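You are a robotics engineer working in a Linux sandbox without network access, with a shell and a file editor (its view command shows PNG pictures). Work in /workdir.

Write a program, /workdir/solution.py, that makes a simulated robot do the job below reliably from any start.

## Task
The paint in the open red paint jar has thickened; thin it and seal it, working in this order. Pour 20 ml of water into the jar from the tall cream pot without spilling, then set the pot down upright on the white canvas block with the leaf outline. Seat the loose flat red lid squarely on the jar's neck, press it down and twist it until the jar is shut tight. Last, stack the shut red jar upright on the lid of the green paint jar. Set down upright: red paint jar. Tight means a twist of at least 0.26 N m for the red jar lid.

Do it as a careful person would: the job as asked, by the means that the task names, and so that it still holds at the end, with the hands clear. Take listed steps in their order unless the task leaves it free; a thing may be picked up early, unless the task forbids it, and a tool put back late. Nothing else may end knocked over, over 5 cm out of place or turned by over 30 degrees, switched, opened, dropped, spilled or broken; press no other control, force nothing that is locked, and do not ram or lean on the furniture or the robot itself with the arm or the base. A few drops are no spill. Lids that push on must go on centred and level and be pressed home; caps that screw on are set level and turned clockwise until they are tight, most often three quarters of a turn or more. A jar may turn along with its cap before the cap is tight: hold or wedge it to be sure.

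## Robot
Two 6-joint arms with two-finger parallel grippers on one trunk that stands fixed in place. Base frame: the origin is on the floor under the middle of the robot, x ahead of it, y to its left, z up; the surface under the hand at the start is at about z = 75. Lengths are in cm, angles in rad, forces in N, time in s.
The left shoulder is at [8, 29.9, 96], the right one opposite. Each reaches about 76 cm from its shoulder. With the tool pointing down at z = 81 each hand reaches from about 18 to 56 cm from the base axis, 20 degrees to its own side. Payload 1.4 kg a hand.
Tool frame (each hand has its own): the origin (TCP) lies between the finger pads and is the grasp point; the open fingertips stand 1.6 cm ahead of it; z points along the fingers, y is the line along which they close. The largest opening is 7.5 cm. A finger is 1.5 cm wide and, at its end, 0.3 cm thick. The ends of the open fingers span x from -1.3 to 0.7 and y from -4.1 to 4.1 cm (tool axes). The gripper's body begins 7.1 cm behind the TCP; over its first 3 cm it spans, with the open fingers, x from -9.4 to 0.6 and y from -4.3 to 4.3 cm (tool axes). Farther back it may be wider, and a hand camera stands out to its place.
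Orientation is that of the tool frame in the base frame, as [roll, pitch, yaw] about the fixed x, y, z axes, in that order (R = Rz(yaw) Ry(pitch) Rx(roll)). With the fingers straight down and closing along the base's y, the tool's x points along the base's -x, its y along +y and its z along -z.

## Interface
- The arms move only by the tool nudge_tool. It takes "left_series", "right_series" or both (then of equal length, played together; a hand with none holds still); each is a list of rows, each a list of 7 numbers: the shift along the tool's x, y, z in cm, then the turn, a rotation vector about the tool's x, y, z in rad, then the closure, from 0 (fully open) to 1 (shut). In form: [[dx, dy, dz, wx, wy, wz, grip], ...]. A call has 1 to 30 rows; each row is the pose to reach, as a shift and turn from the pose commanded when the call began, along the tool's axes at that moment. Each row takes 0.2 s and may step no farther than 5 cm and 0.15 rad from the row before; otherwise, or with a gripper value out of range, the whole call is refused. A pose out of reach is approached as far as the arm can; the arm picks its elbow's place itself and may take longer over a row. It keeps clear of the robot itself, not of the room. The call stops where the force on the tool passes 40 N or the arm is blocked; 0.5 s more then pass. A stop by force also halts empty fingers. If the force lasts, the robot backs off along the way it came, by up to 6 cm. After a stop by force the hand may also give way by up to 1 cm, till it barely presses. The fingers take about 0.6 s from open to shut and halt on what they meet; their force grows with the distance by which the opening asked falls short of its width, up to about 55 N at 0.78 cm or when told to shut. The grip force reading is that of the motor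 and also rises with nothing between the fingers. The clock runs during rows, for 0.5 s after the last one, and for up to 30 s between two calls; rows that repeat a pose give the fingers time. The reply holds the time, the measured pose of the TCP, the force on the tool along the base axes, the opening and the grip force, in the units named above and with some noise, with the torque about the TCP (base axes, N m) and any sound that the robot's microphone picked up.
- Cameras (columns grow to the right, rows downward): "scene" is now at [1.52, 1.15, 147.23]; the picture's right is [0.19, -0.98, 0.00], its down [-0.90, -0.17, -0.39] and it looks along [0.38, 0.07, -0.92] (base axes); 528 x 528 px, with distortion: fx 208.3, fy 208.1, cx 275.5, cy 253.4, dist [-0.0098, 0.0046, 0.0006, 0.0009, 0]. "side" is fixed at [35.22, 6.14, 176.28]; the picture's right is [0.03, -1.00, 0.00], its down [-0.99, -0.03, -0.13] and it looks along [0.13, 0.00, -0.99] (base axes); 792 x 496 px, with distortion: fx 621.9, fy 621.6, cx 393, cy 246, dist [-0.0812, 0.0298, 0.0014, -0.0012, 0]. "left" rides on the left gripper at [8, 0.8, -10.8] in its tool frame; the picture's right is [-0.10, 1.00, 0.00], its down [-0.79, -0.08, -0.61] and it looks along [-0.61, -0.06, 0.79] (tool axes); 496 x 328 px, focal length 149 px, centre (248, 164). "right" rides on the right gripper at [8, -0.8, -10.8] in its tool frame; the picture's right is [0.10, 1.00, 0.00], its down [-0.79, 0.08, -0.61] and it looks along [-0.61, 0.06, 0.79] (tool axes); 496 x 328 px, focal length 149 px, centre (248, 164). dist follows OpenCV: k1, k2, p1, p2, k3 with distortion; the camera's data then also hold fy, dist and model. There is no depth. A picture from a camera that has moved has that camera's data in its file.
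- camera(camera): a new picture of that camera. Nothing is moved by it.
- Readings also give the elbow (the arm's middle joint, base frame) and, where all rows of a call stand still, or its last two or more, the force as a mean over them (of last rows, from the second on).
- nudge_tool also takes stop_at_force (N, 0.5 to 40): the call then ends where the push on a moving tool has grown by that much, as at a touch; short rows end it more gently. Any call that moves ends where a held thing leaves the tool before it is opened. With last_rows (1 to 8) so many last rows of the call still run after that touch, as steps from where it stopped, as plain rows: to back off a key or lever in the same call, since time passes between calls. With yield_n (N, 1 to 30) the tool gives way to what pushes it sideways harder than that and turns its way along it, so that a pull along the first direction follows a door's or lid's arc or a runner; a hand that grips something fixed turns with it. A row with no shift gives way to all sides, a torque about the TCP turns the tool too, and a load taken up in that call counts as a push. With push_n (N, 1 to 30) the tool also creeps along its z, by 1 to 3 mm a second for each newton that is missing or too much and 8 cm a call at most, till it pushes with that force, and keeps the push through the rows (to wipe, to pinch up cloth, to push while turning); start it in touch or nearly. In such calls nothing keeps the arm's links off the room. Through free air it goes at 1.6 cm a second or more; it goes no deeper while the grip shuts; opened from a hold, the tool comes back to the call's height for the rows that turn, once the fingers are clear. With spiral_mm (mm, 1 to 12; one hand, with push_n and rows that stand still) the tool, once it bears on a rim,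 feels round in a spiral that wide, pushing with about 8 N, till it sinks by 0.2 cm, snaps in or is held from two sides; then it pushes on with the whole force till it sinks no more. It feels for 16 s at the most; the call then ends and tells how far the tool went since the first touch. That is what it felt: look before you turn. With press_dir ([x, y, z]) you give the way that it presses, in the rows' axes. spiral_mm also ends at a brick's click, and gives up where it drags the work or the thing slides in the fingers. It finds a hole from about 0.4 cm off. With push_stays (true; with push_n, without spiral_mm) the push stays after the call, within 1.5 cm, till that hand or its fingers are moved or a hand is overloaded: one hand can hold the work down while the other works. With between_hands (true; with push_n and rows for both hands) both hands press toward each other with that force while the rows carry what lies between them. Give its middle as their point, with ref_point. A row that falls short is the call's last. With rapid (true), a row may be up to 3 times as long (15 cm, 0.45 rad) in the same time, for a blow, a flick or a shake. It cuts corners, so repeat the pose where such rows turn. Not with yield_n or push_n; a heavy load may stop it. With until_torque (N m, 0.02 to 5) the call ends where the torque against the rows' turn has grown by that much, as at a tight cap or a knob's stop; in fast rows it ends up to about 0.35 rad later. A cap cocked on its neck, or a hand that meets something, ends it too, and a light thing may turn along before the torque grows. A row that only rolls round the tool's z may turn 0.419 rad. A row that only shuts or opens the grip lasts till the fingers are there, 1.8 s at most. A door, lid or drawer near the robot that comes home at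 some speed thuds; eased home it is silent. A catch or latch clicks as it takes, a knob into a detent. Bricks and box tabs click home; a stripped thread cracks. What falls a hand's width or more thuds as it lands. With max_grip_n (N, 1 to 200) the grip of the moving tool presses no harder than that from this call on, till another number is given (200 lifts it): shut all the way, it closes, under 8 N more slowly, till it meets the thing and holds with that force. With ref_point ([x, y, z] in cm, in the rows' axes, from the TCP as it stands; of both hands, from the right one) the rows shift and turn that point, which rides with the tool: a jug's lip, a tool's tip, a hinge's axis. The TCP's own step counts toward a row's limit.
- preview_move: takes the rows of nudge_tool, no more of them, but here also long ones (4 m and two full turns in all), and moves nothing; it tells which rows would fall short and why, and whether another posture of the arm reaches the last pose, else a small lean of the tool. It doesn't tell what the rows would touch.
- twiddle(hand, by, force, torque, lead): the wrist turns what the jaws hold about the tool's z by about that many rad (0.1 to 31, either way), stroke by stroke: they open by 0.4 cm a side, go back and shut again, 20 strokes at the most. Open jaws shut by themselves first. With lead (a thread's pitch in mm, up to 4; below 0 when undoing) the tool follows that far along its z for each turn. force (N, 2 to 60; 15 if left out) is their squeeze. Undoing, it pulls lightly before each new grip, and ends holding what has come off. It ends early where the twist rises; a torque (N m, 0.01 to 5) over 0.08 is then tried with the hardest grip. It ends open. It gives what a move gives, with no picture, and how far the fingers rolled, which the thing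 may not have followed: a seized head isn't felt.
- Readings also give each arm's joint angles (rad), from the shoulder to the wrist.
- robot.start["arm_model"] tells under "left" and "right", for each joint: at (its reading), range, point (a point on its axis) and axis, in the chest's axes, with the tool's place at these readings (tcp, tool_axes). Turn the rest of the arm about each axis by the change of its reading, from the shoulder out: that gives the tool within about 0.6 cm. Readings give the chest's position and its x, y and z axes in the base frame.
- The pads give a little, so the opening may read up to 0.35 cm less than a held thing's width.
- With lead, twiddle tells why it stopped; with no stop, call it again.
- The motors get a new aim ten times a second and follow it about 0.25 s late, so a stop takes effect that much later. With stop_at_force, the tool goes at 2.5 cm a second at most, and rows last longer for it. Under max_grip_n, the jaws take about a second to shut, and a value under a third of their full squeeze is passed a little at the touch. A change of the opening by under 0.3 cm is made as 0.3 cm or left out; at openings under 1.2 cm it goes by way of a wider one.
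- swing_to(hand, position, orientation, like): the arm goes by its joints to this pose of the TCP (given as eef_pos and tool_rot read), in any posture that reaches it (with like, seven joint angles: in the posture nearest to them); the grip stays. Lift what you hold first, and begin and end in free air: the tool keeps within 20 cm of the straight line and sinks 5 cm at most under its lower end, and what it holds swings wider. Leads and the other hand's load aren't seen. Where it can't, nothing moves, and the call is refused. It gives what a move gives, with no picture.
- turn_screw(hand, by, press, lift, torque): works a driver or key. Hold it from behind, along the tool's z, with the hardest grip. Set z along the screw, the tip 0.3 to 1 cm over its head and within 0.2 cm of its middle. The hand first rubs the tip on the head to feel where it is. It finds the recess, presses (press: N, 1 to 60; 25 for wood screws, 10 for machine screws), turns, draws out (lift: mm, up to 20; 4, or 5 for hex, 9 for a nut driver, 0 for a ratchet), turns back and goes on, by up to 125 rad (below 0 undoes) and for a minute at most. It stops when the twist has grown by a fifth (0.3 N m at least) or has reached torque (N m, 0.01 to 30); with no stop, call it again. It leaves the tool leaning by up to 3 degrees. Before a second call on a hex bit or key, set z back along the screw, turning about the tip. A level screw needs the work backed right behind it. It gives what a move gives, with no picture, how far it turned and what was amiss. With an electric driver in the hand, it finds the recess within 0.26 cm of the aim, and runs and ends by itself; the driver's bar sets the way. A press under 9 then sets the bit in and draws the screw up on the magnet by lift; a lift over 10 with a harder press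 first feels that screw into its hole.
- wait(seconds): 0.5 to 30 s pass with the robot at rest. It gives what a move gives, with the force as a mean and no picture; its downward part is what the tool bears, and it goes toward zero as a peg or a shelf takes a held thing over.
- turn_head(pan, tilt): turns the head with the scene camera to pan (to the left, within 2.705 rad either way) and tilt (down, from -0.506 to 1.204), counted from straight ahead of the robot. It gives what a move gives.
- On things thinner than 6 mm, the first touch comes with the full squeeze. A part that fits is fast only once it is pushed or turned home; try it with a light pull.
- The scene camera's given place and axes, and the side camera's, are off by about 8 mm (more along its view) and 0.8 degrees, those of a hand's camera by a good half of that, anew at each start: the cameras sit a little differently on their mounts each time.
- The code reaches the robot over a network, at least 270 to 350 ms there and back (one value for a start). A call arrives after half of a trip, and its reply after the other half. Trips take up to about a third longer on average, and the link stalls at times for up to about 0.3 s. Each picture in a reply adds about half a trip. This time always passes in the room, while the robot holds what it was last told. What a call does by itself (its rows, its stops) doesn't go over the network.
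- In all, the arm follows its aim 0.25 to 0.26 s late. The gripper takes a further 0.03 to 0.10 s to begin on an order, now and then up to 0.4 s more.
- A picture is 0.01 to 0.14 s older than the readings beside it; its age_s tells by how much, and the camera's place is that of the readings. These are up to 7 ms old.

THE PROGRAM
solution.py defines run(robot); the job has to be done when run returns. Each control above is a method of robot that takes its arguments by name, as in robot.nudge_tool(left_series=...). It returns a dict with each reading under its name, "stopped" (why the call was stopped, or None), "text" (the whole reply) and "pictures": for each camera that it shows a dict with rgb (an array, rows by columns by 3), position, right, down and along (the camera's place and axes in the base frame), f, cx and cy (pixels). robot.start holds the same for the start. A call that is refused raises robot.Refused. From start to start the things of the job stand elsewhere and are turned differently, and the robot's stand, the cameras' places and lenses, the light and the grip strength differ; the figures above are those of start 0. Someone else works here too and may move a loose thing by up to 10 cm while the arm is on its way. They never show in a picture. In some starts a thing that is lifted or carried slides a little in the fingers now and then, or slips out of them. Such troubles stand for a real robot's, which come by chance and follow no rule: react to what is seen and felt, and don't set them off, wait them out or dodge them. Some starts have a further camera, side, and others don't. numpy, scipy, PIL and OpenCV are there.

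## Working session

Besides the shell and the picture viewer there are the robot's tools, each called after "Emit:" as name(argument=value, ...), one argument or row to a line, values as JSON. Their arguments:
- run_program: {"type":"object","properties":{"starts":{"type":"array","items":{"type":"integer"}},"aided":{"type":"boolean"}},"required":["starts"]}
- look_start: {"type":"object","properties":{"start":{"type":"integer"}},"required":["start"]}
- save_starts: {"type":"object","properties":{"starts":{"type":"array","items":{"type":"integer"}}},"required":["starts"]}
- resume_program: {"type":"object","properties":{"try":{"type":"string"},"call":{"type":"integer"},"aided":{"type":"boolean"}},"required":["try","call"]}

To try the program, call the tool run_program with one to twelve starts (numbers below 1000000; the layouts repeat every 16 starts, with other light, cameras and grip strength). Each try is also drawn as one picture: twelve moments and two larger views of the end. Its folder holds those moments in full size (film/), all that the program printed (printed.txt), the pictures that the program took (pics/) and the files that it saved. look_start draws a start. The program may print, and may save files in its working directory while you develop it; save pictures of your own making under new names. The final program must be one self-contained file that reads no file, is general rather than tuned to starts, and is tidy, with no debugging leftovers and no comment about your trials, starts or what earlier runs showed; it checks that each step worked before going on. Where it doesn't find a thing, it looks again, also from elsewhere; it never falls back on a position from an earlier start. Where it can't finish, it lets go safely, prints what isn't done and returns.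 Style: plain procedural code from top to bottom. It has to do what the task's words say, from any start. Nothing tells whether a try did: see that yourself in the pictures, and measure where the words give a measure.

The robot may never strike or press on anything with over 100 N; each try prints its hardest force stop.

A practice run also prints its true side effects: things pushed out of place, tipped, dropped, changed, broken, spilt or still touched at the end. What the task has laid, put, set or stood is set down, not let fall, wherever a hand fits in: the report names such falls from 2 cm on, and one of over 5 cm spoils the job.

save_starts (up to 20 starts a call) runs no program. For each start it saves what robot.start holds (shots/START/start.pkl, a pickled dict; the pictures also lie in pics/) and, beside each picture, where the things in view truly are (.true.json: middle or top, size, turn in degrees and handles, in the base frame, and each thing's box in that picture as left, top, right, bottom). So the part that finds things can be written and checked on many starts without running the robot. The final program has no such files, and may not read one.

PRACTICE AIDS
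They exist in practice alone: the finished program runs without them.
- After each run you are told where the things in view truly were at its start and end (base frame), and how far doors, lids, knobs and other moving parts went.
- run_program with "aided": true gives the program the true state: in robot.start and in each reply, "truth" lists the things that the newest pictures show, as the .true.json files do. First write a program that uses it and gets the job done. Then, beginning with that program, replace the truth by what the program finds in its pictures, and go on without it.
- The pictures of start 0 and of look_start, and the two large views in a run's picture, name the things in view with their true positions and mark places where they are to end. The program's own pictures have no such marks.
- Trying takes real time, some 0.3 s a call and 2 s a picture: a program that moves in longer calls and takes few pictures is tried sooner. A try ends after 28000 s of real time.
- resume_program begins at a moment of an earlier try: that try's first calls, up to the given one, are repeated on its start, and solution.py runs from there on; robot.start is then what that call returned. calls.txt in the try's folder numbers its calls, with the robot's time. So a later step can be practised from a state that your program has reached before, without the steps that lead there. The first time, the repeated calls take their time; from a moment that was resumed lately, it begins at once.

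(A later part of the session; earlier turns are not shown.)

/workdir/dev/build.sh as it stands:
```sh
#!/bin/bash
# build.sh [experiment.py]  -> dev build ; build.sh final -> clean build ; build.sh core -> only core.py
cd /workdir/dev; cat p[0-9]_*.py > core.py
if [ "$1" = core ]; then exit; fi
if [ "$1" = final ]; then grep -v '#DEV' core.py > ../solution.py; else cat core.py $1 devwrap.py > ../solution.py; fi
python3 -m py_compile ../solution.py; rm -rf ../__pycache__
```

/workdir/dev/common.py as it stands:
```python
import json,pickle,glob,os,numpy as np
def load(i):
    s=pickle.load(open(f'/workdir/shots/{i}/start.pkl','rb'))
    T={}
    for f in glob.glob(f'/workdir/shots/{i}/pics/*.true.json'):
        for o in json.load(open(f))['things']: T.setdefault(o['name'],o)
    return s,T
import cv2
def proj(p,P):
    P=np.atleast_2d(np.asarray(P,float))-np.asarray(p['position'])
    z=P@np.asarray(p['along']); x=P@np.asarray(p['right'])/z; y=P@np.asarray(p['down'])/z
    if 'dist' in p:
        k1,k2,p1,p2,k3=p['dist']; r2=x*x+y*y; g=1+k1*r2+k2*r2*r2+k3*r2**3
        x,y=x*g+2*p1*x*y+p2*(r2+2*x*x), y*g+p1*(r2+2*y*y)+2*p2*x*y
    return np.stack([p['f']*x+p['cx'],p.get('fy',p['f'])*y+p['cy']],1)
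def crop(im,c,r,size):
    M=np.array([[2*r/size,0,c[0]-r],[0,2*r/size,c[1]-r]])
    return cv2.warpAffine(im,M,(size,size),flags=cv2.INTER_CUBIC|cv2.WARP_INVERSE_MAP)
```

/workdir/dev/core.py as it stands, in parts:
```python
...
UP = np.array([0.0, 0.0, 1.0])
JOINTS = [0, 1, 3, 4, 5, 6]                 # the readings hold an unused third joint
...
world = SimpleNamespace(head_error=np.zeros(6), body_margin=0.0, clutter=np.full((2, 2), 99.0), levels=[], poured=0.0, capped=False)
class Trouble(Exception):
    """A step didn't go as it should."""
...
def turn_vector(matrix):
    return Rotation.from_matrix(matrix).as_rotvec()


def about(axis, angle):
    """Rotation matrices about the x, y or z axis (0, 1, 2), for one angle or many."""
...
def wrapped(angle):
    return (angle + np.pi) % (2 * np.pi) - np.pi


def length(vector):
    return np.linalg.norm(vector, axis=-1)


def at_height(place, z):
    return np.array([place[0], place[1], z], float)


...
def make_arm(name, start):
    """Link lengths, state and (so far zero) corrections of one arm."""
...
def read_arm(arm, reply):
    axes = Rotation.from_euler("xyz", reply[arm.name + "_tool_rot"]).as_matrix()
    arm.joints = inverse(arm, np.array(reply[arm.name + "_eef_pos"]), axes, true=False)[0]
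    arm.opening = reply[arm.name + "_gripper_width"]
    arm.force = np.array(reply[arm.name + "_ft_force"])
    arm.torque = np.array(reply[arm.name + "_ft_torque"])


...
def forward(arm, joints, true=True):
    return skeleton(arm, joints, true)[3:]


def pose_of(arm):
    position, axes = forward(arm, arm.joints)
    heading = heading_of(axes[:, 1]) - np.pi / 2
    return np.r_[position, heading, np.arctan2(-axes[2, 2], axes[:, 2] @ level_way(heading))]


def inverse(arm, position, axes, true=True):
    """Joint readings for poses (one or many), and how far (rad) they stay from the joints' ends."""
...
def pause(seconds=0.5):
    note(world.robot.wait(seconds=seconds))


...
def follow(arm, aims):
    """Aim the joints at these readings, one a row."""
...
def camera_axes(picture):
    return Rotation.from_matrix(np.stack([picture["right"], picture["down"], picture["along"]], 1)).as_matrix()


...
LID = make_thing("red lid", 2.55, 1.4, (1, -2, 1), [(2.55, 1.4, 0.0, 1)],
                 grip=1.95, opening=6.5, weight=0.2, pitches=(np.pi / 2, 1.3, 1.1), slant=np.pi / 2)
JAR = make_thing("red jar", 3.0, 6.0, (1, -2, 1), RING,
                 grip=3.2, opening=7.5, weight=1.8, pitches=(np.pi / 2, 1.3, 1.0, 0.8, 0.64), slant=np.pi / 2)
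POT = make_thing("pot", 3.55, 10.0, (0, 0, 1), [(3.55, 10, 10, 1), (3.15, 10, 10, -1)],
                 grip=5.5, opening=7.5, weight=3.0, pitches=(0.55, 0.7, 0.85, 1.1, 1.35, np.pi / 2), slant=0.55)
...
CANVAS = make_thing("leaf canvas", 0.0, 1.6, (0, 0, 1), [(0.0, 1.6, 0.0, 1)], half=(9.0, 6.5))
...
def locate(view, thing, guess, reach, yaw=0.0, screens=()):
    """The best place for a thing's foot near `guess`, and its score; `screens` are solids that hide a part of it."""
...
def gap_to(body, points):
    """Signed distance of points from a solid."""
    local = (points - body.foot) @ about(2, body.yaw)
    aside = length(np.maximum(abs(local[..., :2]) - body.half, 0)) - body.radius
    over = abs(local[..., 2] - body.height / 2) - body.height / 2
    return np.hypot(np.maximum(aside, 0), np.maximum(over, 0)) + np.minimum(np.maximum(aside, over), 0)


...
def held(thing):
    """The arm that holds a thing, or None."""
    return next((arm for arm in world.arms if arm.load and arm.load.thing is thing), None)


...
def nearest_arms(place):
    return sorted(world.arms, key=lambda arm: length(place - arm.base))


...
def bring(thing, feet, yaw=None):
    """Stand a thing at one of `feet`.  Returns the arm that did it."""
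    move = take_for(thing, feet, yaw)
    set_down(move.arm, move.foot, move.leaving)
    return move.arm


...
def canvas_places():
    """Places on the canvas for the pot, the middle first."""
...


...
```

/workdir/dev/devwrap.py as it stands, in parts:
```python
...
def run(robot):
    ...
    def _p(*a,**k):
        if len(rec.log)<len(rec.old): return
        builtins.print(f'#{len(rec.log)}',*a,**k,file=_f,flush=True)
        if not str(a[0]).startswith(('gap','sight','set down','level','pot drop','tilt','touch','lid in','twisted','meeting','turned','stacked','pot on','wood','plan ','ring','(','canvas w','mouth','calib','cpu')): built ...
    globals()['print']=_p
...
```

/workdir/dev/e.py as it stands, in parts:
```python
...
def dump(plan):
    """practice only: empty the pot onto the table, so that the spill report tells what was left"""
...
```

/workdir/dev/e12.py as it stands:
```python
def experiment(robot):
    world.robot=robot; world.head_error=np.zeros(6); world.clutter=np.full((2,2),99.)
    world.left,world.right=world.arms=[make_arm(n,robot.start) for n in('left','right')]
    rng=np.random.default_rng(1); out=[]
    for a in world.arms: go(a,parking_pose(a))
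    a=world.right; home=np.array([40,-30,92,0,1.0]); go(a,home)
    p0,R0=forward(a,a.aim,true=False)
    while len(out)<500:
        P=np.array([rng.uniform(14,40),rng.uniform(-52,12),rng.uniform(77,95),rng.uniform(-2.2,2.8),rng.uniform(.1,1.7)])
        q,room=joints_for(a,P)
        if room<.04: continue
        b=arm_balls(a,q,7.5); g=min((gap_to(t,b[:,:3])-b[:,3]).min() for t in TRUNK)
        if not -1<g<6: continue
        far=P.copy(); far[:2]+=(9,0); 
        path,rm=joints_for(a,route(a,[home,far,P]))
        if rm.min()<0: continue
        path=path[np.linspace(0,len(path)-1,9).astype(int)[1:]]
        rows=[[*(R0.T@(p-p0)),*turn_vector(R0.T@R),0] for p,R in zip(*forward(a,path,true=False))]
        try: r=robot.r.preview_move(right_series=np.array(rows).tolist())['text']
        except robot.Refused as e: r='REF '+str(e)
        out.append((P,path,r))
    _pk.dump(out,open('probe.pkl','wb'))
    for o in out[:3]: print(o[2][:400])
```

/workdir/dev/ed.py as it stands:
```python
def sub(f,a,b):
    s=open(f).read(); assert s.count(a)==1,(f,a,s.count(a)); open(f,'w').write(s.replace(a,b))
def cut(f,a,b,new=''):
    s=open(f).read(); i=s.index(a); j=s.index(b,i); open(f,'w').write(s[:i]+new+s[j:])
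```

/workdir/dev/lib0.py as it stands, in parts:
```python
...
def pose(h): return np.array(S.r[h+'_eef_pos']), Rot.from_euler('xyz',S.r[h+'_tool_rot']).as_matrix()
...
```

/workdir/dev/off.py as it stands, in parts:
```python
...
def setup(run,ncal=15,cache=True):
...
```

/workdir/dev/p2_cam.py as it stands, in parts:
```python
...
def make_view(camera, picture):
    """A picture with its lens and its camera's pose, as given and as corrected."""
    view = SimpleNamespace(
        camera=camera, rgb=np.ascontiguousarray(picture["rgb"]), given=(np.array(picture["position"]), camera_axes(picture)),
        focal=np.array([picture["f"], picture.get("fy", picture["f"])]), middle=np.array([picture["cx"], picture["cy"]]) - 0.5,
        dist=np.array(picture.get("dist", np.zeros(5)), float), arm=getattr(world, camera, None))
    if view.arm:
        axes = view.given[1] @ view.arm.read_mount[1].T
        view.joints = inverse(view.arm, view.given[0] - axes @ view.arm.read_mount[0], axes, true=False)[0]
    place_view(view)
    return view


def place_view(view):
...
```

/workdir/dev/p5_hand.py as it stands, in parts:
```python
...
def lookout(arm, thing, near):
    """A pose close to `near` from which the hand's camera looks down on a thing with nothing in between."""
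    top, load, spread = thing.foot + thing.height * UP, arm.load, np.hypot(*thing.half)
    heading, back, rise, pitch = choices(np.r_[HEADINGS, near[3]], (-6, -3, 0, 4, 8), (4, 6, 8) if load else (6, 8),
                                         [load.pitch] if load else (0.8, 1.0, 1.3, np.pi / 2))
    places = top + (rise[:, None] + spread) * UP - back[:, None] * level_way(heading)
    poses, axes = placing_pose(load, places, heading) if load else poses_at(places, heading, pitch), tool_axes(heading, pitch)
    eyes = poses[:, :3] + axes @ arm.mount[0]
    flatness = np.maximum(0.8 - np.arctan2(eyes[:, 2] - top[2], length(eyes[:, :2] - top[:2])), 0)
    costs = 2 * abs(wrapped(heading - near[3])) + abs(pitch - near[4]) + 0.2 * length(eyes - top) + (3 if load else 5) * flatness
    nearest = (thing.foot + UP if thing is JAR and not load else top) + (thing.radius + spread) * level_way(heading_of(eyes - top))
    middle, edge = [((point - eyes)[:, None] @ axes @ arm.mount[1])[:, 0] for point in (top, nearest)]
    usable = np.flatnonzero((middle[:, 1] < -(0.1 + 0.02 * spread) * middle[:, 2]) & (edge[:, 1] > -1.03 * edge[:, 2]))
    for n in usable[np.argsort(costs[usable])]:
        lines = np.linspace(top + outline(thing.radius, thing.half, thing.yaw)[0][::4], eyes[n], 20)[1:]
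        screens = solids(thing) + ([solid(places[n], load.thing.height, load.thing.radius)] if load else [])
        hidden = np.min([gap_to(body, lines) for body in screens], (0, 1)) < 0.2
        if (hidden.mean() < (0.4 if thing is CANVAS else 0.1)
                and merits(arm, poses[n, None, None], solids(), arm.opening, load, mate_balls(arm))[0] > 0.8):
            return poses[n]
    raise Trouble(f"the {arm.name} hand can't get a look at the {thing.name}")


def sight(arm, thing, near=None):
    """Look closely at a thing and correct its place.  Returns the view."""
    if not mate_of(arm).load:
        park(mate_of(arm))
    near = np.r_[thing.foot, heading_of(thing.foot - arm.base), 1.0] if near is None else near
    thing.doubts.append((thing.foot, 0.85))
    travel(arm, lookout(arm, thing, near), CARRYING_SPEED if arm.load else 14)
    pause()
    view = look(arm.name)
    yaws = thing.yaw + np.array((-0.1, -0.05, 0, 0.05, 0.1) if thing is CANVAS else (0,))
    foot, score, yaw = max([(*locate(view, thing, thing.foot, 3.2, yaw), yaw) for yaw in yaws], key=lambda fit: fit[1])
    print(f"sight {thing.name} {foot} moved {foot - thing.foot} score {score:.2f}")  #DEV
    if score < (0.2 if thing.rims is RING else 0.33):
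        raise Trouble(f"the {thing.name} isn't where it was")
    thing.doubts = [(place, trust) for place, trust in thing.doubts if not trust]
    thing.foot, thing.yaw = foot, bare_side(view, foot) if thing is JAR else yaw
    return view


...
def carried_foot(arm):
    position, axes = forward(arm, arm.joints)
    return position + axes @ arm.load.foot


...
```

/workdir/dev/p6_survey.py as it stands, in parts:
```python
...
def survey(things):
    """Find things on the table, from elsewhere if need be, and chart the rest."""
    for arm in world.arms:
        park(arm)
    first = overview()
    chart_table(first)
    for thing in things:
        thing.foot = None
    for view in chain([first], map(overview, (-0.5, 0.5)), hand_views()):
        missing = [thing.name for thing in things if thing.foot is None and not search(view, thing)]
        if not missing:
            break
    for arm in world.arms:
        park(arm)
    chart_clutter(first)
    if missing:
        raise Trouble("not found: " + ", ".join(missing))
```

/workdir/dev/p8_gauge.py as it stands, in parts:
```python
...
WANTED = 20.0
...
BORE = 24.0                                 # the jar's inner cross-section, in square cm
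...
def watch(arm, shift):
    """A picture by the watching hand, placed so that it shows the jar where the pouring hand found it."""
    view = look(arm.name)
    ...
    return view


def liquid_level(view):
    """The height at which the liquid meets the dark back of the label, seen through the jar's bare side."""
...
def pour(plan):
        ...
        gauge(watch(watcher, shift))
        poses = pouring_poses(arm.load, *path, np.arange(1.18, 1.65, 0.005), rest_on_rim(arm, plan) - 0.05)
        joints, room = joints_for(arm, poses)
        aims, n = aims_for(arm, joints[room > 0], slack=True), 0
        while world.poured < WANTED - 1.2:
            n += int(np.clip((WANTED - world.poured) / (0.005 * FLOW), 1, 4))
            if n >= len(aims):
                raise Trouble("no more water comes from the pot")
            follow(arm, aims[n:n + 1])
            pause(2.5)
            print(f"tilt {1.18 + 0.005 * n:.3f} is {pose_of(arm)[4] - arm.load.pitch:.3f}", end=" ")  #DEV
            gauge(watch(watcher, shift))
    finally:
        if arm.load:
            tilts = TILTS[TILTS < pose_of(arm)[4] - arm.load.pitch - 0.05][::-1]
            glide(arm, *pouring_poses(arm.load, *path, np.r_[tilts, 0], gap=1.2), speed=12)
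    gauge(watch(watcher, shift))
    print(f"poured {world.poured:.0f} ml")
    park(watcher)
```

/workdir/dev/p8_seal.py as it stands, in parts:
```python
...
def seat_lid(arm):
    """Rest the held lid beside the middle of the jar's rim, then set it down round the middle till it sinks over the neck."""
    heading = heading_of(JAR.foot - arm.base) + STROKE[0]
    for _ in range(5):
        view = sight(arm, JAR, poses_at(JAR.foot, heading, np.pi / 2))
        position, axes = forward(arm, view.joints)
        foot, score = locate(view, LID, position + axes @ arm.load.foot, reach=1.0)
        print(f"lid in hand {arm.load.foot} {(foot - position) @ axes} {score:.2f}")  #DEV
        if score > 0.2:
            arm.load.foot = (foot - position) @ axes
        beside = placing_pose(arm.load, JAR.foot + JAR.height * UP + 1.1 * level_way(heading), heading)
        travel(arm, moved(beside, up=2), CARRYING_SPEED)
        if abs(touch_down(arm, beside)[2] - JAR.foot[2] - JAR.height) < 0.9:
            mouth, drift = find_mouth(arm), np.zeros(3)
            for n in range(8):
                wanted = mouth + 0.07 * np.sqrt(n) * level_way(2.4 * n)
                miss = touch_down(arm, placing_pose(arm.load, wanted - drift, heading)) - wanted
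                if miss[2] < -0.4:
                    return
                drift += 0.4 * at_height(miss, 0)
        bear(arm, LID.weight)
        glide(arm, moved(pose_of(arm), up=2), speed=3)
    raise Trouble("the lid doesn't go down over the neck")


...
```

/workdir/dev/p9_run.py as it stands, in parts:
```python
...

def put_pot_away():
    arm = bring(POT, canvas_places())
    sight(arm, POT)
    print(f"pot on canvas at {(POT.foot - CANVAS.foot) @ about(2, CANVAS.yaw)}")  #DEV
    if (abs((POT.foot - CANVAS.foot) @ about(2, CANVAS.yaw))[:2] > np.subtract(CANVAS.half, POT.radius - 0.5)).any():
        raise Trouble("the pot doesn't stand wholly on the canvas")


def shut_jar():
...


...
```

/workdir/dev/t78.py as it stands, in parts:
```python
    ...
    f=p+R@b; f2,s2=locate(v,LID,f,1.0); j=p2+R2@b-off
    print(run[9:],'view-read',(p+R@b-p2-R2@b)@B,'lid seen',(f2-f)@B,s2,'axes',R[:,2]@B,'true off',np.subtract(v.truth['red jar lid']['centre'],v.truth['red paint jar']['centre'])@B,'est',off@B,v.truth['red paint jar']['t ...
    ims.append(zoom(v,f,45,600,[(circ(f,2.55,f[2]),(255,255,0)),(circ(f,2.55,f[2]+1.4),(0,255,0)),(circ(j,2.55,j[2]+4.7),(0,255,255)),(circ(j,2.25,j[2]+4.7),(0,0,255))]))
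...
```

View /workdir/dev/m.png

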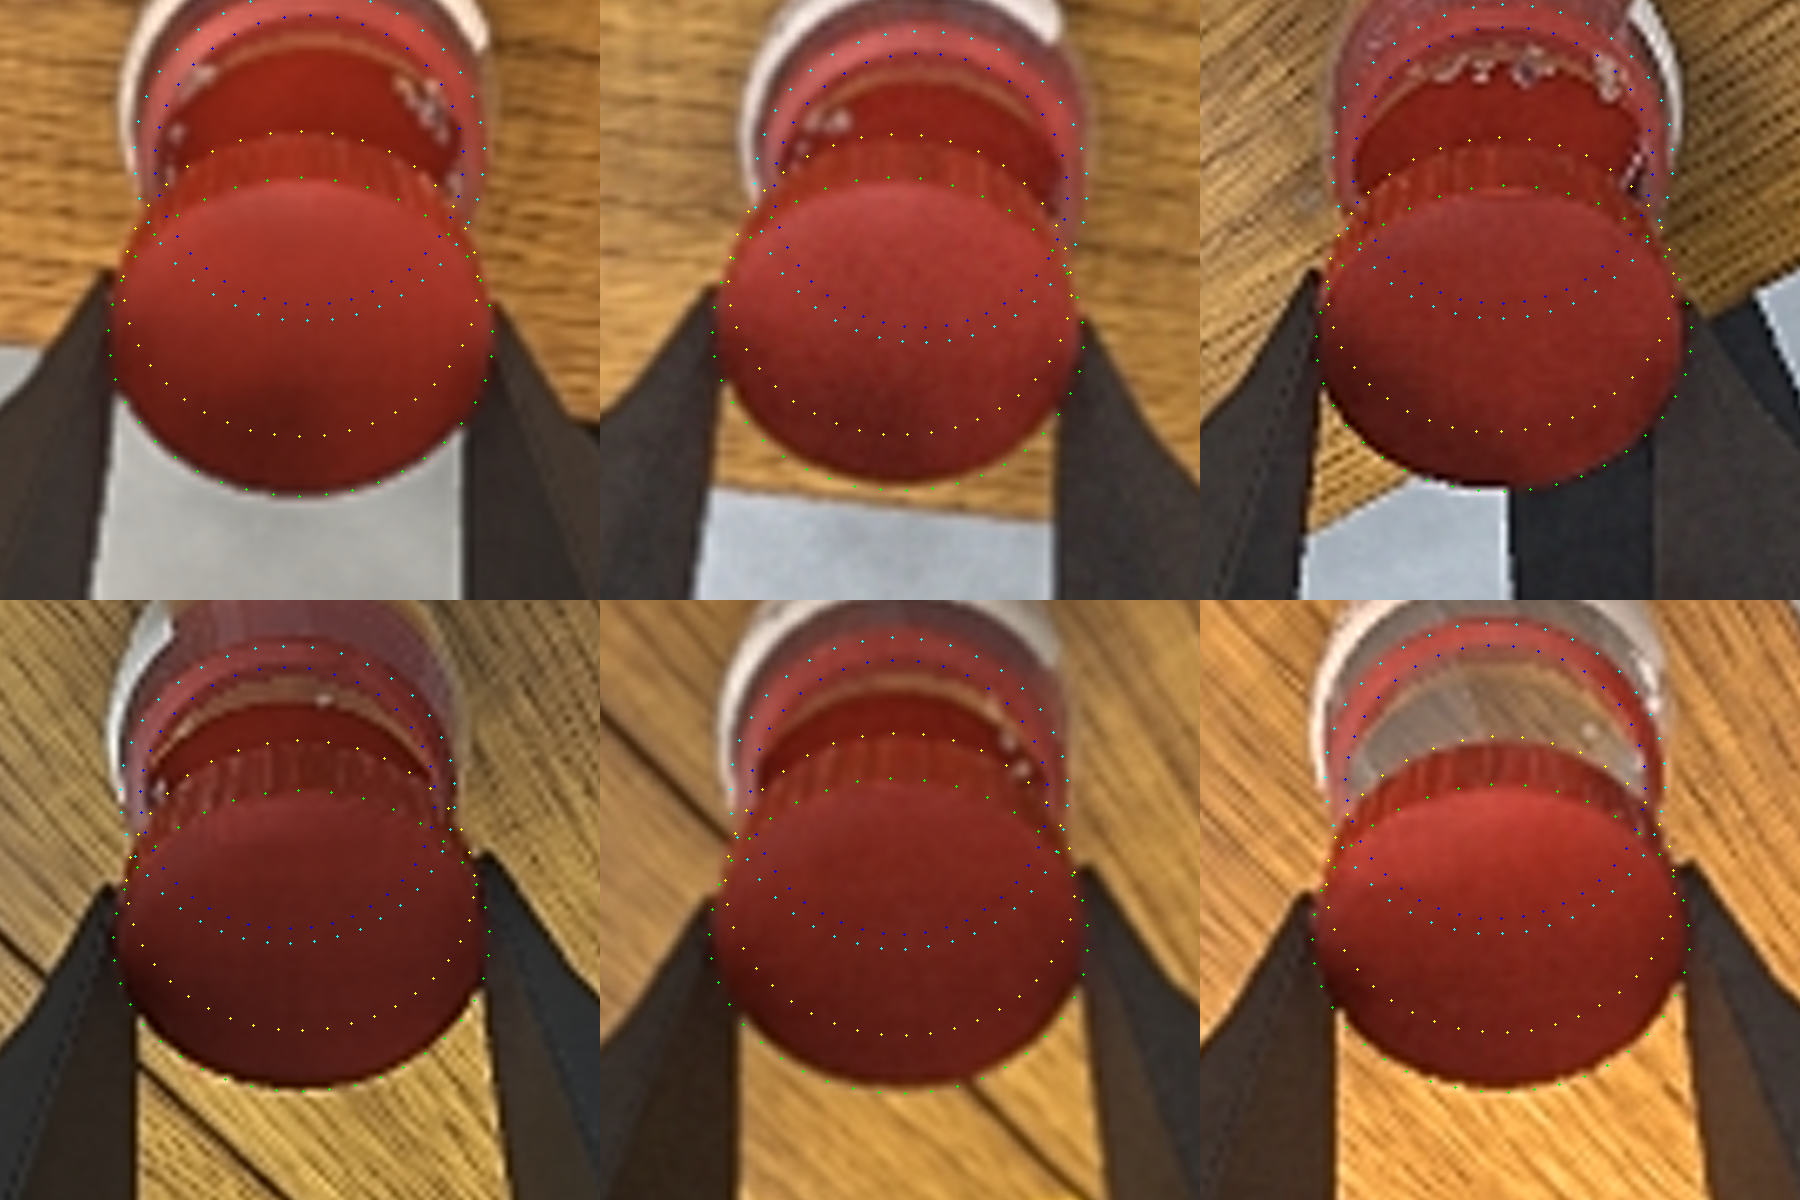

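```bash
cd /workdir/dev && cat > t79.py <<'EOF'
from off import *
import sys,re,glob
run=sys.argv[1]
D,V,T=setup(run)
for v in V:
    if v.arm and v.call<int(sys.argv[3]) and (v.call>int(sys.argv[2]) or v.call<12):
        a=v.arm; k=v.call-2
        while D['log'][k]['name']=='camera': k-=1
        read_arm(a,D['log'][k]['reply']); p,R=forward(a,v.joints); p2,R2=forward(a,a.joints)
        print(v.call,v.camera,D['log'][k]['name'],p-p2,(v.joints-a.joints)*1000)
a=getattr(world,sys.argv[4])
for k in range(int(sys.argv[2]),int(sys.argv[3])):
    e=D['log'][k-1]
    if e['name']=='camera': continue
    read_arm(a,e['reply']); T={o['name']:o for o in e['reply'].get('truth',[])}
    if 'red jar lid' in T and 'red paint jar' in T:
        print(k,pose_of(a),'F',a.force,np.subtract(T['red jar lid']['centre'],T['red paint jar']['centre']),T['red jar lid']['tilt'],T['red paint jar']['centre'],len(e['kw'].get('right_series',[])))
EOF
python3 t79.py 057_start305 310 352 right
```

```text
5 left wait [-0.01 -0.01  0.02] [ 0.11 -0.74  0.27 -0.09 -0.47 -0.45]
8 left wait [ 0.03 -0.01  0.  ] [-0.93  2.56 -3.9   2.74 -1.68 -0.87]
11 left wait [-0.01 -0.01 -0.  ] [ 0.26  0.5  -0.62  0.72 -0.32 -0.07]
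313 right wait [-0.22  0.16 -0.01] [ 5.6   0.17 -0.14 -0.49 -1.58  7.6 ]
321 right nudge_tool [-0.21  0.16 -0.01] [ 5.42 -0.41  0.98 -0.61 -1.49  7.48]
310 [27.48 -6.45 78.27  1.57  1.58] F [ 0.   0.2 -2.8] [-13.   -5.4  -0.9] 0 [41.1, -1.6, 78.0] 5
311 [34.92  2.86 86.71 -3.87  1.58] F [-3.1 -4.3 -0.6] [-5.5  3.8  7.5] 1 [41.1, -1.6, 78.0] 21
312 [34.92  2.87 86.72 -3.87  1.58] F [-3.3 -3.6 -0.1] [-5.5  3.8  7.5] 1 [41.1, -1.6, 78.0] 0
314 [39.81  0.18 84.96 -3.87  1.57] F [-4.6 -4.2  0.4] [-0.8  1.3  5.8] 0 [41.1, -1.6, 78.0] 7
315 [39.8   0.21 84.98 -3.87  1.57] F [-2.6 -2.3  0.8] [-0.8  1.3  5.8] 0 [41.1, -1.6, 78.0] 3
316 [39.6   0.26 83.37 -3.87  1.57] F [ 2.6  3.  -1.1] [-0.9  1.2  4.2] 0 [41.1, -1.6, 78.0] 6
317 [39.6  -0.07 83.22 -3.87  1.57] F [ 3.6  5.1 -0.4] [-1.  1.  4.] 0 [41.1, -1.6, 78.0] 1
318 [39.54  0.02 83.34 -3.87  1.57] F [ 3.8  3.1 -0.7] [-1.   1.   4.1] 0 [41.1, -1.6, 78.0] 1
319 [39.58 -0.03 82.97 -3.87  1.57] F [0.6 0.3 1.1] [-1.   1.   3.8] 0 [41.1, -1.6, 78.0] 4
320 [39.47 -0.06 82.76 -3.87  1.57] F [-1.4 -2.7  4.4] [-1.   1.   3.7] 0 [41.1, -1.6, 78.0] 4
322 [39.52 -0.1  82.83 -3.87  1.57] F [-2.7 -2.3  0.1] [-1.   0.9  3.7] 0 [41.1, -1.6, 78.0] 4
323 [40.31 -0.94 83.23 -3.87  1.57] F [-2.4 -1.7 -1.7] [-0.3  0.1  4.1] 1 [41.1, -1.6, 78.0] 5
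324 [40.29 -0.77 83.11 -3.87  1.58] F [ 4.3  4.  -1.2] [-0.2  0.2  3.9] 0 [41.1, -1.6, 78.0] 1
325 [40.28 -0.95 83.2  -3.87  1.57] F [ 1.1  0.1 -2.9] [-0.3  0.1  4. ] 0 [41.1, -1.6, 78.0] 1
326 [40.36 -0.66 82.79 -3.87  1.57] F [-2.8 -2.5  1.8] [-0.1  0.3  3.7] 0 [41.1, -1.6, 78.0] 4
327 [40.33 -0.66 82.74 -3.87  1.57] F [-0.6 -0.4  5.8] [-0.1  0.3  3.7] 0 [41.1, -1.6, 78.0] 4
328 [40.41 -0.73 82.83 -3.87  1.57] F [-2.1 -1.1  2.2] [-0.1  0.3  3.7] 0 [41.1, -1.6, 78.0] 4
329 [40.32 -0.74 83.12 -3.87  1.57] F [ 1.3  1.7 -1.1] [-0.2  0.2  3.9] 0 [41.1, -1.6, 78.0] 4
330 [40.07 -0.71 83.2  -3.86  1.57] F [ 7.1  6.8 -2.1] [-0.4  0.2  4. ] 0 [41.1, -1.6, 78.0] 1
331 [40.3  -0.96 83.47 -3.87  1.57] F [-2.5 -2.3 -0.9] [-0.3  0.1  4.3] 0 [41.1, -1.6, 78.0] 1
332 [40.33 -0.72 82.8  -3.87  1.58] F [2.  1.4 3.6] [-0.2  0.2  3.7] 0 [41.1, -1.6, 78.0] 5
333 [40.23 -0.67 82.74 -3.87  1.57] F [-1.9 -1.9  5.6] [-0.1  0.2  3.7] 0 [41.1, -1.6, 78.0] 4
334 [40.34 -0.76 82.81 -3.87  1.58] F [-2.1 -1.6  1.9] [-0.1  0.2  3.7] 0 [41.1, -1.6, 78.0] 4
335 [40.24 -1.07 83.04 -3.87  1.57] F [4.  4.6 0.2] [-0.4  0.   3.8] 1 [41.1, -1.6, 78.0] 4
336 [40.36 -1.07 83.45 -3.86  1.58] F [ 3.5  3.5 -1.8] [-0.2  0.   4.2] 0 [41.1, -1.6, 78.0] 1
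337 [40.09 -0.94 83.36 -3.87  1.57] F [-4.5 -4.7 -0.6] [-0.3  0.   4.2] 0 [41.1, -1.6, 78.0] 1
338 [40.28 -1.02 82.78 -3.87  1.57] F [-2.8 -0.9  4.5] [-0.3  0.1  3.7] 0 [41.1, -1.6, 78.0] 5
339 [40.26 -0.98 82.73 -3.87  1.57] F [0.5 1.8 6.6] [-0.3  0.1  3.7] 0 [41.2, -1.6, 78.0] 4
340 [40.31 -1.03 82.8  -3.87  1.57] F [-3.3 -2.   1.7] [-0.3  0.1  3.7] 0 [41.2, -1.6, 78.0] 4
341 [40.29 -0.87 83.28 -3.87  1.57] F [-3.1 -3.6 -0.3] [-0.3  0.1  4.2] 0 [41.2, -1.6, 78.0] 4
342 [40.5  -0.58 83.29 -3.86  1.57] F [-4.7 -4.3 -0.1] [-0.1  0.4  4.1] 0 [41.2, -1.6, 78.0] 1
343 [40.38 -0.77 83.1  -3.87  1.57] F [4.  3.7 0.1] [-0.2  0.2  3.9] 0 [41.2, -1.6, 78.0] 1
344 [40.43 -0.83 82.79 -3.87  1.58] F [-0.7  0.   4.4] [-0.1  0.1  3.7] 0 [41.2, -1.6, 78.0] 4
345 [40.37 -0.82 82.72 -3.87  1.58] F [1.4 1.6 6.4] [-0.1  0.1  3.7] 1 [41.2, -1.6, 78.0] 4
346 [40.48 -0.85 82.8  -3.87  1.58] F [-0.4  0.1  2.2] [-0.1  0.1  3.7] 1 [41.2, -1.6, 78.0] 4
347 [40.2  -0.99 83.04 -3.87  1.57] F [ 6.5  7.9 -1.9] [-0.4  0.   3.8] 0 [41.2, -1.6, 78.0] 4
348 [40.14 -0.86 83.38 -3.87  1.57] F [ 2.   4.4 -2.4] [-0.5  0.1  4.2] 0 [41.2, -1.6, 78.0] 1
349 [40.3  -0.6  83.34 -3.86  1.57] F [3.4 3.2 0.8] [-0.3  0.3  4.2] 0 [41.2, -1.6, 78.0] 1
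350 [40.21 -0.72 82.81 -3.87  1.58] F [0.7 0.9 3. ] [-0.3  0.2  3.7] 1 [41.2, -1.6, 78.0] 5
351 [40.14 -0.69 82.75 -3.87  1.58] F [1. 1. 5.] [-0.3  0.2  3.7] 1 [41.2, -1.6, 78.0] 4
```

```bash
cd /workdir/dev && cat > t80.py <<'EOF'
from off import *
import sys,re,glob
for f in sorted(sum([glob.glob(f'../runs/{a}*/log.pkl') for a in sys.argv[1:]],[])):
    run=f.split('/')[2]; D=pickle.load(open(f,'rb')); world.left,world.right=world.arms=[make_arm(n,D['start']) for n in('left','right')]
    for a in world.arms:
        M=[];A=[]
        for k,e in enumerate(D['log']):
            if e['name']=='camera' and e['kw']['camera']==a.name and D['log'][k-1]['name']=='wait':
                r=D['log'][k-1]['reply']; R=Rotation.from_euler('xyz',r[a.name+'_tool_rot']).as_matrix(); P=e['reply']['pictures'][a.name]
                M.append((P['position']-np.array(r[a.name+'_eef_pos']))@R); A.append(turn_vector(R.T@camera_axes(P)@a.read_mount[1].T))
        s=D['start']; R=Rotation.from_euler('xyz',s[a.name+'_tool_rot']).as_matrix()
        print(run[9:],a.name[0],'start',a.read_mount[0],(s['pictures'][a.name]['position']-np.array(s[a.name+'_eef_pos']))@R,'later',np.median(M,0),np.std(M,0),'rot',np.median(A,0)*1000,np.std(A,0)*1000)
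print(P['position'],P['right'],P.keys())
EOF
python3 t80.py 057
```

```text
300 l start [  8.02   0.75 -10.8 ] [  8.02   0.75 -10.8 ] later [  8.     0.74 -10.78] [0.02 0.02 0.02] rot [ 0.6  -0.29 -0.22] [0.76 0.79 0.49]
300 r start [  8.    -0.63 -10.88] [  8.    -0.63 -10.88] later [  7.91  -0.69 -10.89] [0.07 0.07 0.03] rot [-1.28  0.36 -1.38] [0.76 0.67 0.6 ]
301 l start [  8.02   0.74 -10.75] [  8.02   0.74 -10.75] later [  7.97   0.76 -10.78] [0.02 0.02 0.02] rot [0.29 1.16 0.96] [0.76 1.09 0.42]
301 r start [  8.07  -0.67 -10.9 ] [  8.07  -0.67 -10.9 ] later [  7.86  -0.68 -10.79] [0.08 0.02 0.06] rot [ 2.09 -1.2  -1.58] [1.   0.43 0.56]
302 l start [  7.97   0.8  -10.82] [  7.97   0.8  -10.82] later [  7.98   0.8  -10.79] [0.02 0.02 0.02] rot [2.9  1.69 0.57] [1.09 1.17 0.57]
302 r start [  7.97  -0.87 -10.85] [  7.97  -0.87 -10.85] later [  7.99  -0.85 -10.86] [0.05 0.02 0.02] rot [ 2.23 -1.22 -0.23] [1.01 1.18 0.67]
303 l start [  7.96   0.77 -10.77] [  7.96   0.77 -10.77] later [  7.97   0.75 -10.77] [0.02 0.02 0.01] rot [ 0.29  0.29 -0.88] [0.73 0.48 0.49]
303 r start [  8.1   -0.79 -10.88] [  8.1   -0.79 -10.88] later [  8.    -0.74 -10.9 ] [0.04 0.05 0.02] rot [-0.21  0.12  0.23] [0.67 0.54 0.21]
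304 l start [  8.01   0.76 -10.77] [  8.01   0.76 -10.77] later [  7.98   0.77 -10.78] [0.02 0.02 0.02] rot [-1.29 -0.69  0.96] [1.1  0.57 0.46]
304 r start [  7.99  -0.67 -10.89] [  7.99  -0.67 -10.89] later [  7.87  -0.71 -10.84] [0.04 0.05 0.04] rot [ 1.61  0.9  -0.14] [0.68 1.07 0.69]
305 l start [  7.83   0.72 -10.59] [  7.83   0.72 -10.59] later [  7.81   0.74 -10.58] [0.01 0.02 0.02] rot [ 1.17 -0.55  0.58] [0.58 0.71 0.48]
305 r start [  8.11  -0.76 -10.92] [  8.11  -0.76 -10.92] later [  7.88  -0.69 -10.89] [0.08 0.06 0.03] rot [ 0.21 -0.82  1.66] [0.7  0.85 0.58]
306 l start [  8.02   0.77 -10.76] [  8.02   0.77 -10.76] later [  7.98   0.76 -10.79] [0.02 0.02 0.01] rot [-0.65  0.61 -0.49] [0.59 0.66 0.47]
306 r start [  8.03  -0.69 -10.88] [  8.03  -0.69 -10.88] later [  7.9   -0.67 -10.85] [0.05 0.02 0.03] rot [-0.51 -0.43  0.27] [0.74 0.62 0.62]
307 l start [  7.97   0.77 -10.8 ] [  7.97   0.77 -10.8 ] later [  7.97   0.76 -10.78] [0.02 0.02 0.01] rot [ 0.15 -0.82 -0.76] [0.93 0.58 0.63]
307 r start [  8.04  -0.69 -10.9 ] [  8.04  -0.69 -10.9 ] later [  7.97  -0.7  -10.89] [0.06 0.03 0.03] rot [ 0.65  0.45 -0.81] [0.74 0.6  0.57]
308 l start [  7.98   0.8  -10.79] [  7.98   0.8  -10.79] later [  7.96   0.8  -10.77] [0.02 0.02 0.02] rot [0.96 0.94 0.11] [0.94 1.   0.59]
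308 r start [  7.96  -0.89 -10.85] [  7.96  -0.89 -10.85] later [  7.96  -0.87 -10.88] [0.05 0.03 0.03] rot [-0.86 -1.11  1.79] [0.67 1.14 0.64]
309 l start [  7.97   0.75 -10.79] [  7.97   0.75 -10.79] later [  7.97   0.77 -10.77] [0.02 0.02 0.02] rot [-0.38  0.43  0.58] [0.98 0.65 0.54]
309 r start [  8.13  -0.83 -10.89] [  8.13  -0.83 -10.89] later [  8.    -0.73 -10.93] [0.06 0.06 0.03] rot [1.33 1.16 0.05] [0.77 0.65 0.74]
310 l start [  7.98   0.74 -10.77] [  7.98   0.74 -10.77] later [  7.98   0.77 -10.78] [0.02 0.02 0.01] rot [ 0.47 -0.07  0.52] [0.94 0.63 0.54]
310 r start [  8.1   -0.76 -10.85] [  8.1   -0.76 -10.85] later [  7.92  -0.71 -10.84] [0.05 0.03 0.02] rot [ 0.35 -0.95  0.1 ] [0.51 0.63 0.54]
312 l start [  8.     0.78 -10.79] [  8.     0.78 -10.79] later [  7.95   0.76 -10.79] [0.02 0.01 0.02] rot [0.01 2.32 0.05] [0.83 0.83 0.56]
312 r start [  8.07  -0.73 -10.87] [  8.07  -0.73 -10.87] later [  7.92  -0.69 -10.83] [0.05 0.03 0.03] rot [ 1.29 -0.4  -1.3 ] [0.88 0.85 0.58]
[44.21 -0.78 96.47] [-0.67  0.74 -0.08] dict_keys(['position', 'right', 'down', 'along', 'f', 'cx', 'cy', 'age_s', 'rgb'])
```

```bash
cd /workdir/dev && cat > t81.py <<'EOF'
from off import *
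import sys,re,glob
for f in sorted(sum([glob.glob(f'../runs/{a}*/log.pkl') for a in sys.argv[1:]],[]))[3:7]:
    run=f.split('/')[2]; D=pickle.load(open(f,'rb')); world.left,world.right=world.arms=[make_arm(n,D['start']) for n in('left','right')]
    for a in world.arms:
        Rs=[];E=[];C=[];Q=[]
        for k,e in enumerate(D['log']):
            if e['name']=='camera' and e['kw']['camera']==a.name and D['log'][k-1]['name']=='wait':
                r=D['log'][k-1]['reply']; P=e['reply']['pictures'][a.name]
                q=np.array(r[a.name+'_joint angles'])[JOINTS]; p,R=forward(a,q,true=False)
                Rs.append(Rotation.from_euler('xyz',r[a.name+'_tool_rot']).as_matrix()); E.append(r[a.name+'_eef_pos']); C.append(P['position']); Q.append(p)
        E,C,Q=map(np.array,(E,C,Q))
        A=np.concatenate([np.c_[R,np.eye(3)] for R in Rs])
        for n,d in (('cam-eef',C-E),('eef-fk',E-Q),('cam-fk',C-Q)):
            x=np.linalg.lstsq(A,d.ravel(),rcond=None)[0]; print(run[9:],a.name[0],n,'tool',x[:3],'base',x[3:],'res %.3f'%np.std(A@x-d.ravel()))
EOF
python3 t81.py 057
```

```text
303 l cam-eef tool [  7.97   0.77 -10.79] base [-0.   -0.02 -0.02] res 0.014
303 l eef-fk tool [ 0.02 -0.   -0.01] base [0.   0.03 0.  ] res 0.024
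303 l cam-fk tool [  7.99   0.77 -10.8 ] base [-0.    0.01 -0.01] res 0.021
303 r cam-eef tool [  7.96  -0.77 -10.8 ] base [-0.1  -0.01  0.07] res 0.018
303 r eef-fk tool [-0.   -0.   -0.05] base [ 0.    0.03 -0.03] res 0.023
303 r cam-fk tool [  7.96  -0.78 -10.85] base [-0.1   0.02  0.04] res 0.024
304 l cam-eef tool [  7.97   0.8  -10.8 ] base [-0.02 -0.02 -0.02] res 0.016
304 l eef-fk tool [ 0.01 -0.01  0.02] base [ 0.01 -0.    0.01] res 0.025
304 l cam-fk tool [  7.98   0.79 -10.78] base [-0.01 -0.03 -0.02] res 0.026
304 r cam-eef tool [  7.99  -0.78 -10.79] base [0.03 0.12 0.09] res 0.018
304 r eef-fk tool [-0.04 -0.   -0.04] base [-0.   -0.   -0.07] res 0.027
304 r cam-fk tool [  7.95  -0.78 -10.83] base [0.03 0.11 0.02] res 0.027
305 l cam-eef tool [  7.84   0.76 -10.59] base [ 0.01 -0.04 -0.  ] res 0.013
305 l eef-fk tool [-0.01  0.   -0.05] base [ 0.03 -0.02 -0.04] res 0.027
305 l cam-fk tool [  7.83   0.77 -10.64] base [ 0.03 -0.06 -0.04] res 0.024
305 r cam-eef tool [  7.98  -0.78 -10.79] base [-0.12  0.06  0.11] res 0.016
305 r eef-fk tool [-0.01 -0.    0.02] base [ 0.02 -0.    0.01] res 0.027
305 r cam-fk tool [  7.97  -0.78 -10.76] base [-0.1   0.05  0.12] res 0.028
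306 l cam-eef tool [  7.98   0.78 -10.78] base [-0.02 -0.02  0.01] res 0.016
306 l eef-fk tool [ 0.    0.02 -0.01] base [-0.01 -0.03 -0.02] res 0.031
306 l cam-fk tool [  7.98   0.81 -10.79] base [-0.03 -0.04 -0.01] res 0.029
306 r cam-eef tool [  7.97  -0.78 -10.78] base [-0.05  0.11  0.1 ] res 0.014
306 r eef-fk tool [-0.01 -0.01 -0.02] base [-0.   -0.   -0.02] res 0.027
306 r cam-fk tool [  7.96  -0.79 -10.8 ] base [-0.05  0.11  0.08] res 0.026
```

```bash
cd /workdir/dev && python3 - <<'EOF'
from ed import *
sub('p2_cam.py','''    """A picture with its lens and its camera's pose, as given and as corrected."""''','''    """A picture with its lens and its camera's pose."""''')
sub('p2_cam.py','''    if view.arm:
        axes = view.given[1] @ view.arm.read_mount[1].T
        view.joints = inverse(view.arm, view.given[0] - axes @ view.arm.read_mount[0], axes, true=False)[0]
    place_view(view)''','''    view.joints = view.arm.joints if view.arm else None
    place_view(view)''')
sub('off.py','''    for k,e in enumerate(D['log']):
        if e['name']=='camera':''','''    for k,e in enumerate(D['log']):
        if e['name']!='camera' and not isinstance(e['reply'],tuple) and 'left_eef_pos' in e['reply'] and k+1<len(D['log']) and D['log'][k+1]['name']=='camera':
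            for a in world.arms: read_arm(a,e['reply'])
        if e['name']=='camera':''')
EOF
./build.sh core; python3 t69.py 057; grep -n "view.joints\|look(" p?_*.py
```

```text
300 -0.06 -0.02 -0.09 -0.07 -0.11 -0.13 | true ahead,aside,gap,pivot [-0.7   0.   -0.03  0.01] jar 0.1
     260/-02:1.2 280/+01:8.7 300/-05:14.0 310/-01:13.7 320/+03:16.4 325/+03:16.7 330/+01:18.6 335/+00:18.6 340/-01:18.9 end ['20.5']
301 0.39 0.13 -0.17 -0.34 -0.32 -0.30 | true ahead,aside,gap,pivot [ 0.24 -0.07 -0.01 -0.02] jar 0.1
     340/+04:2.1 360/+00:7.1 380/+05:11.3 395/+02:9.6 415/+05:18.9 end ['17.2']
302 0.27 -0.09 -0.21 -0.22 -0.19 -0.22 | true ahead,aside,gap,pivot [ 0.22 -0.05 -0.02 -0.01] jar 0.0
     340/+02:5.3 360/-05:6.6 380/+02:12.1 395/+01:15.9 400/-04:16.1 405/+01:17.9 410/-04:17.9 415/+05:21.1 end ['23.3']
303 0.32 0.11 0.07 0.02 0.01 -0.04 | true ahead,aside,gap,pivot [ 0.25 -0.   -0.03 -0.04] jar 0.1
     320/-03:6.6 340/-04:9.3 360/+02:14.0 370/-01:14.7 380/-01:23.3 end ['20.9']
304 0.34 0.14 -0.06 -0.17 -0.19 -0.18 | true ahead,aside,gap,pivot [ 0.04 -0.47  0.07  0.  ] jar 0.1
     340/-02:2.7 360/-05:8.9 380/-02:11.9 395/-02:15.8 400/-07:16.0 405/+00:17.1 410/-01:18.0 415/-07:18.1 420/-04:19.2 end ['20.7']
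305 0.05 -0.28 -0.32 -0.34 -0.31 -0.28 | true ahead,aside,gap,pivot [ 0.69  0.03 -0.   -0.01] jar 0.1
     340/-02:3.5 360/-01:11.0 375/-02:15.3 380/-06:15.9 385/-06:16.0 390/-02:17.8 395/-05:17.1 400/-01:18.0 405/-04:18.7 410/+00:19.6 end ['20.4']
306 0.19 -0.05 -0.05 -0.06 -0.04 -0.06 | true ahead,aside,gap,pivot [ 0.12 -0.28  0.01 -0.  ] jar 0.1
     300/-02:3.4 320/-04:8.6 340/-01:12.2 355/-03:15.2 360/+04:17.7 365/+03:18.7 370/-01:18.5 375/+03:21.0 end ['21.2']
307 0.26 -0.00 -0.07 -0.06 -0.07 -0.09 | true ahead,aside,gap,pivot [ 0.36 -0.24 -0.05 -0.01] jar 0.0
     320/-02:5.6 340/-05:11.6 355/-03:10.1 370/-07:13.0 380/-05:15.0 385/-01:17.7 390/-06:17.8 395/-01:26.8 end ['24.1']
308 0.46 0.21 0.07 0.11 0.07 0.07 | true ahead,aside,gap,pivot [-0.05 -0.28  0.02 -0.02] jar 0.1
     300/-02:4.9 320/-07:7.6 340/-03:13.0 350/+00:15.0 355/-04:15.4 360/-07:16.1 365/-02:17.5 370/-05:17.6 375/-01:20.1 end ['20.1']
309 0.38 0.17 0.19 0.19 0.19 0.18 | true ahead,aside,gap,pivot [-0.12 -0.16  0.02 -0.  ] jar 0.0
     280/-06:1.6 300/-05:11.1 315/-05:9.4 335/-04:16.7 340/-09:14.1 350/-07:21.7 end ['19.8']
310 0.16 -0.16 -0.26 -0.29 -0.28 -0.26 | true ahead,aside,gap,pivot [-0.28  0.04  0.03 -0.02] jar 0.1
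     340/+01:4.2 360/-05:7.1 380/+02:13.0 390/+06:17.8 395/+01:19.9 end ['21.0']
312 0.24 -0.18 -0.23 -0.25 -0.26 -0.26 | true ahead,aside,gap,pivot [-0.09 -0.19 -0.03 -0.01] jar 0.0
     200/-06:2.2 220/-05:1.3 300/-04:3.7 320/+00:7.6 340/-06:10.9 355/+01:19.0 end ['19.5']
p2_cam.py:13:    view.joints = view.arm.joints if view.arm else None
p2_cam.py:20:        position, axes = forward(view.arm, view.joints)
p2_cam.py:27:def look(camera):
p5_hand.py:37:    view = look(arm.name)
p5_hand.py:50:    view = look(arm.name)
p5_hand.py:92:    view, drops = look(arm.name), np.arange(-1.4, 3.5, 0.04)
p6_survey.py:162:    return look("scene")
p6_survey.py:171:            yield look(arm.name)
p8_gauge.py:30:    view = look(arm.name)
p8_gauge.py:80:    shift = jar_shift(look(watcher.name))
p8_seal.py:47:    foot, score = locate(look(arm.name), JAR, guess, reach=0.4, screens=[lid])
p8_seal.py:57:        position, axes = forward(arm, view.joints)
```

```bash
cd /workdir/dev && cat ed.py e18.py && python3 - <<'EOF'
from ed import *
sub('p5_hand.py','''    costs = 2 * abs(wrapped(heading - near[3])) + abs(pitch - near[4]) + 0.2 * length(eyes - top) + (3 if load else 5) * flatness
''','''    costs = (2 * abs(wrapped(heading - near[3])) + abs(pitch - near[4]) + 0.2 * length(eyes - top)
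             + (3 if load else 4 + 20 * flatness) * flatness)
''')
sub('p5_hand.py','''    yaws = thing.yaw + np.array((-0.1, -0.05, 0, 0.05, 0.1) if thing is CANVAS else (0,))
    foot, score, yaw = max([(*locate(view, thing, thing.foot, 3.2, yaw), yaw) for yaw in yaws], key=lambda fit: fit[1])
''','''    steps = np.arange(-2, 3) if thing in (CANVAS, POT) else np.zeros(1)
    yaws, rises = thing.yaw + 0.05 * steps * (thing is CANVAS), 0.4 * steps * (thing is POT)
    fits = [(*locate(view, thing, thing.foot + rise * UP, 3.2, yaw), yaw) for yaw, rise in zip(yaws, rises)]
    foot, score, yaw = max(fits, key=lambda fit: fit[1])
''')
sub('p5_hand.py','''    thing.foot, thing.yaw = foot, bare_side''','''    thing.foot, thing.yaw = at_height(foot, thing.foot[2]), bare_side''')
sub('p8_seal.py','''    for _ in range(5):
        view = sight(arm, JAR''','''    for spread in (0.07, 0.1, 0.13, 0.07, 0.16):
        view = sight(arm, JAR''')
sub('p8_seal.py','mouth + 0.07 * np.sqrt(n)','mouth + spread * np.sqrt(n)')
sub('p8_seal.py','''        position, axes = forward(arm, view.joints)
        foot, score = locate(view, LID, position + axes @ arm.load.foot, reach=1.0)
''','''        position, axes = forward(arm, arm.joints)
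        foot, score = locate(view, LID, carried_foot(arm), reach=1.0)
''')
EOF
grep -n "thing in (CANVAS" p5_hand.py
```

```text
def sub(f,a,b):
    s=open(f).read(); assert s.count(a)==1,(f,a,s.count(a)); open(f,'w').write(s.replace(a,b))
def cut(f,a,b,new=''):
    s=open(f).read(); i=s.index(a); j=s.index(b,i); open(f,'w').write(s[:i]+new+s[j:])
_pour=pour
def pour(plan):
    _pour(plan); dump(plan)
_shut=shut_jar; _k=[]
def shut_jar():
    if not _k:
        _k.append(1); old=JAR.foot
        for a in world.arms: park(a)
        v=overview(); print('jar found after pour',search(v,JAR),JAR.foot-old); JAR.foot=old
    _shut()
39:    steps = np.arange(-2, 3) if thing in (CANVAS, POT) else np.zeros(1)
```

```bash
cd /workdir/dev && python3 - <<'EOF'
from ed import *
cut('p9_run.py','def put_pot_away():','def shut_jar():','''def pot_is_away():
    """Whether the pot stands wholly on the canvas."""
    inside = abs((POT.foot - CANVAS.foot) @ about(2, CANVAS.yaw))[:2] < np.subtract(CANVAS.half, POT.radius - 0.5)
    return inside.all() and not held(POT)


def put_pot_away():
    arm = nearest_arms(POT.foot)[0] if pot_is_away() else bring(POT, canvas_places())
    sight(arm, POT)
    print(f"pot on canvas at {(POT.foot - CANVAS.foot) @ about(2, CANVAS.yaw)}")  #DEV
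    if not pot_is_away():
        raise Trouble("the pot doesn't stand wholly on the canvas")


''')
sub('p6_survey.py','''        raise Trouble("not found: " + ", ".join(missing))
''','''        raise Trouble("not found: " + ", ".join(missing))
    if POT in things and gap_to(CANVAS, POT.foot + UP) < 0:
        POT.foot = POT.foot + CANVAS.height * UP
''')
sub('p8_gauge.py','''            follow(arm, aims[n:n + 1])
            pause(2.5)
''','''            follow(arm, aims[[n] if world.poured < WANTED - 8 else [n, n, n, max(n - 10, 0)]])
            pause(2.5)
            for _ in range(2 * (world.poured >= WANTED - 8)):  #DEV
                print(f"early {BORE * (liquid_level(watch(watcher, shift)) - np.mean(world.levels)):.1f}"); pause(2.0)  #DEV
''')
EOF
cat > e21.py <<'EOF'
_pour=pour
def pour(plan):
    _pour(plan)
    dump(plan); raise SystemExit
def experiment(robot):
    try: _run(robot)
    except SystemExit: pass
_run=run
EOF
sed -i "s/'mouth','calib','cpu'/'mouth','calib','cpu','early'/" devwrap.py
cat x0.py e21.py > e.py; ./build.sh e.py
```

```text
(no output)
```

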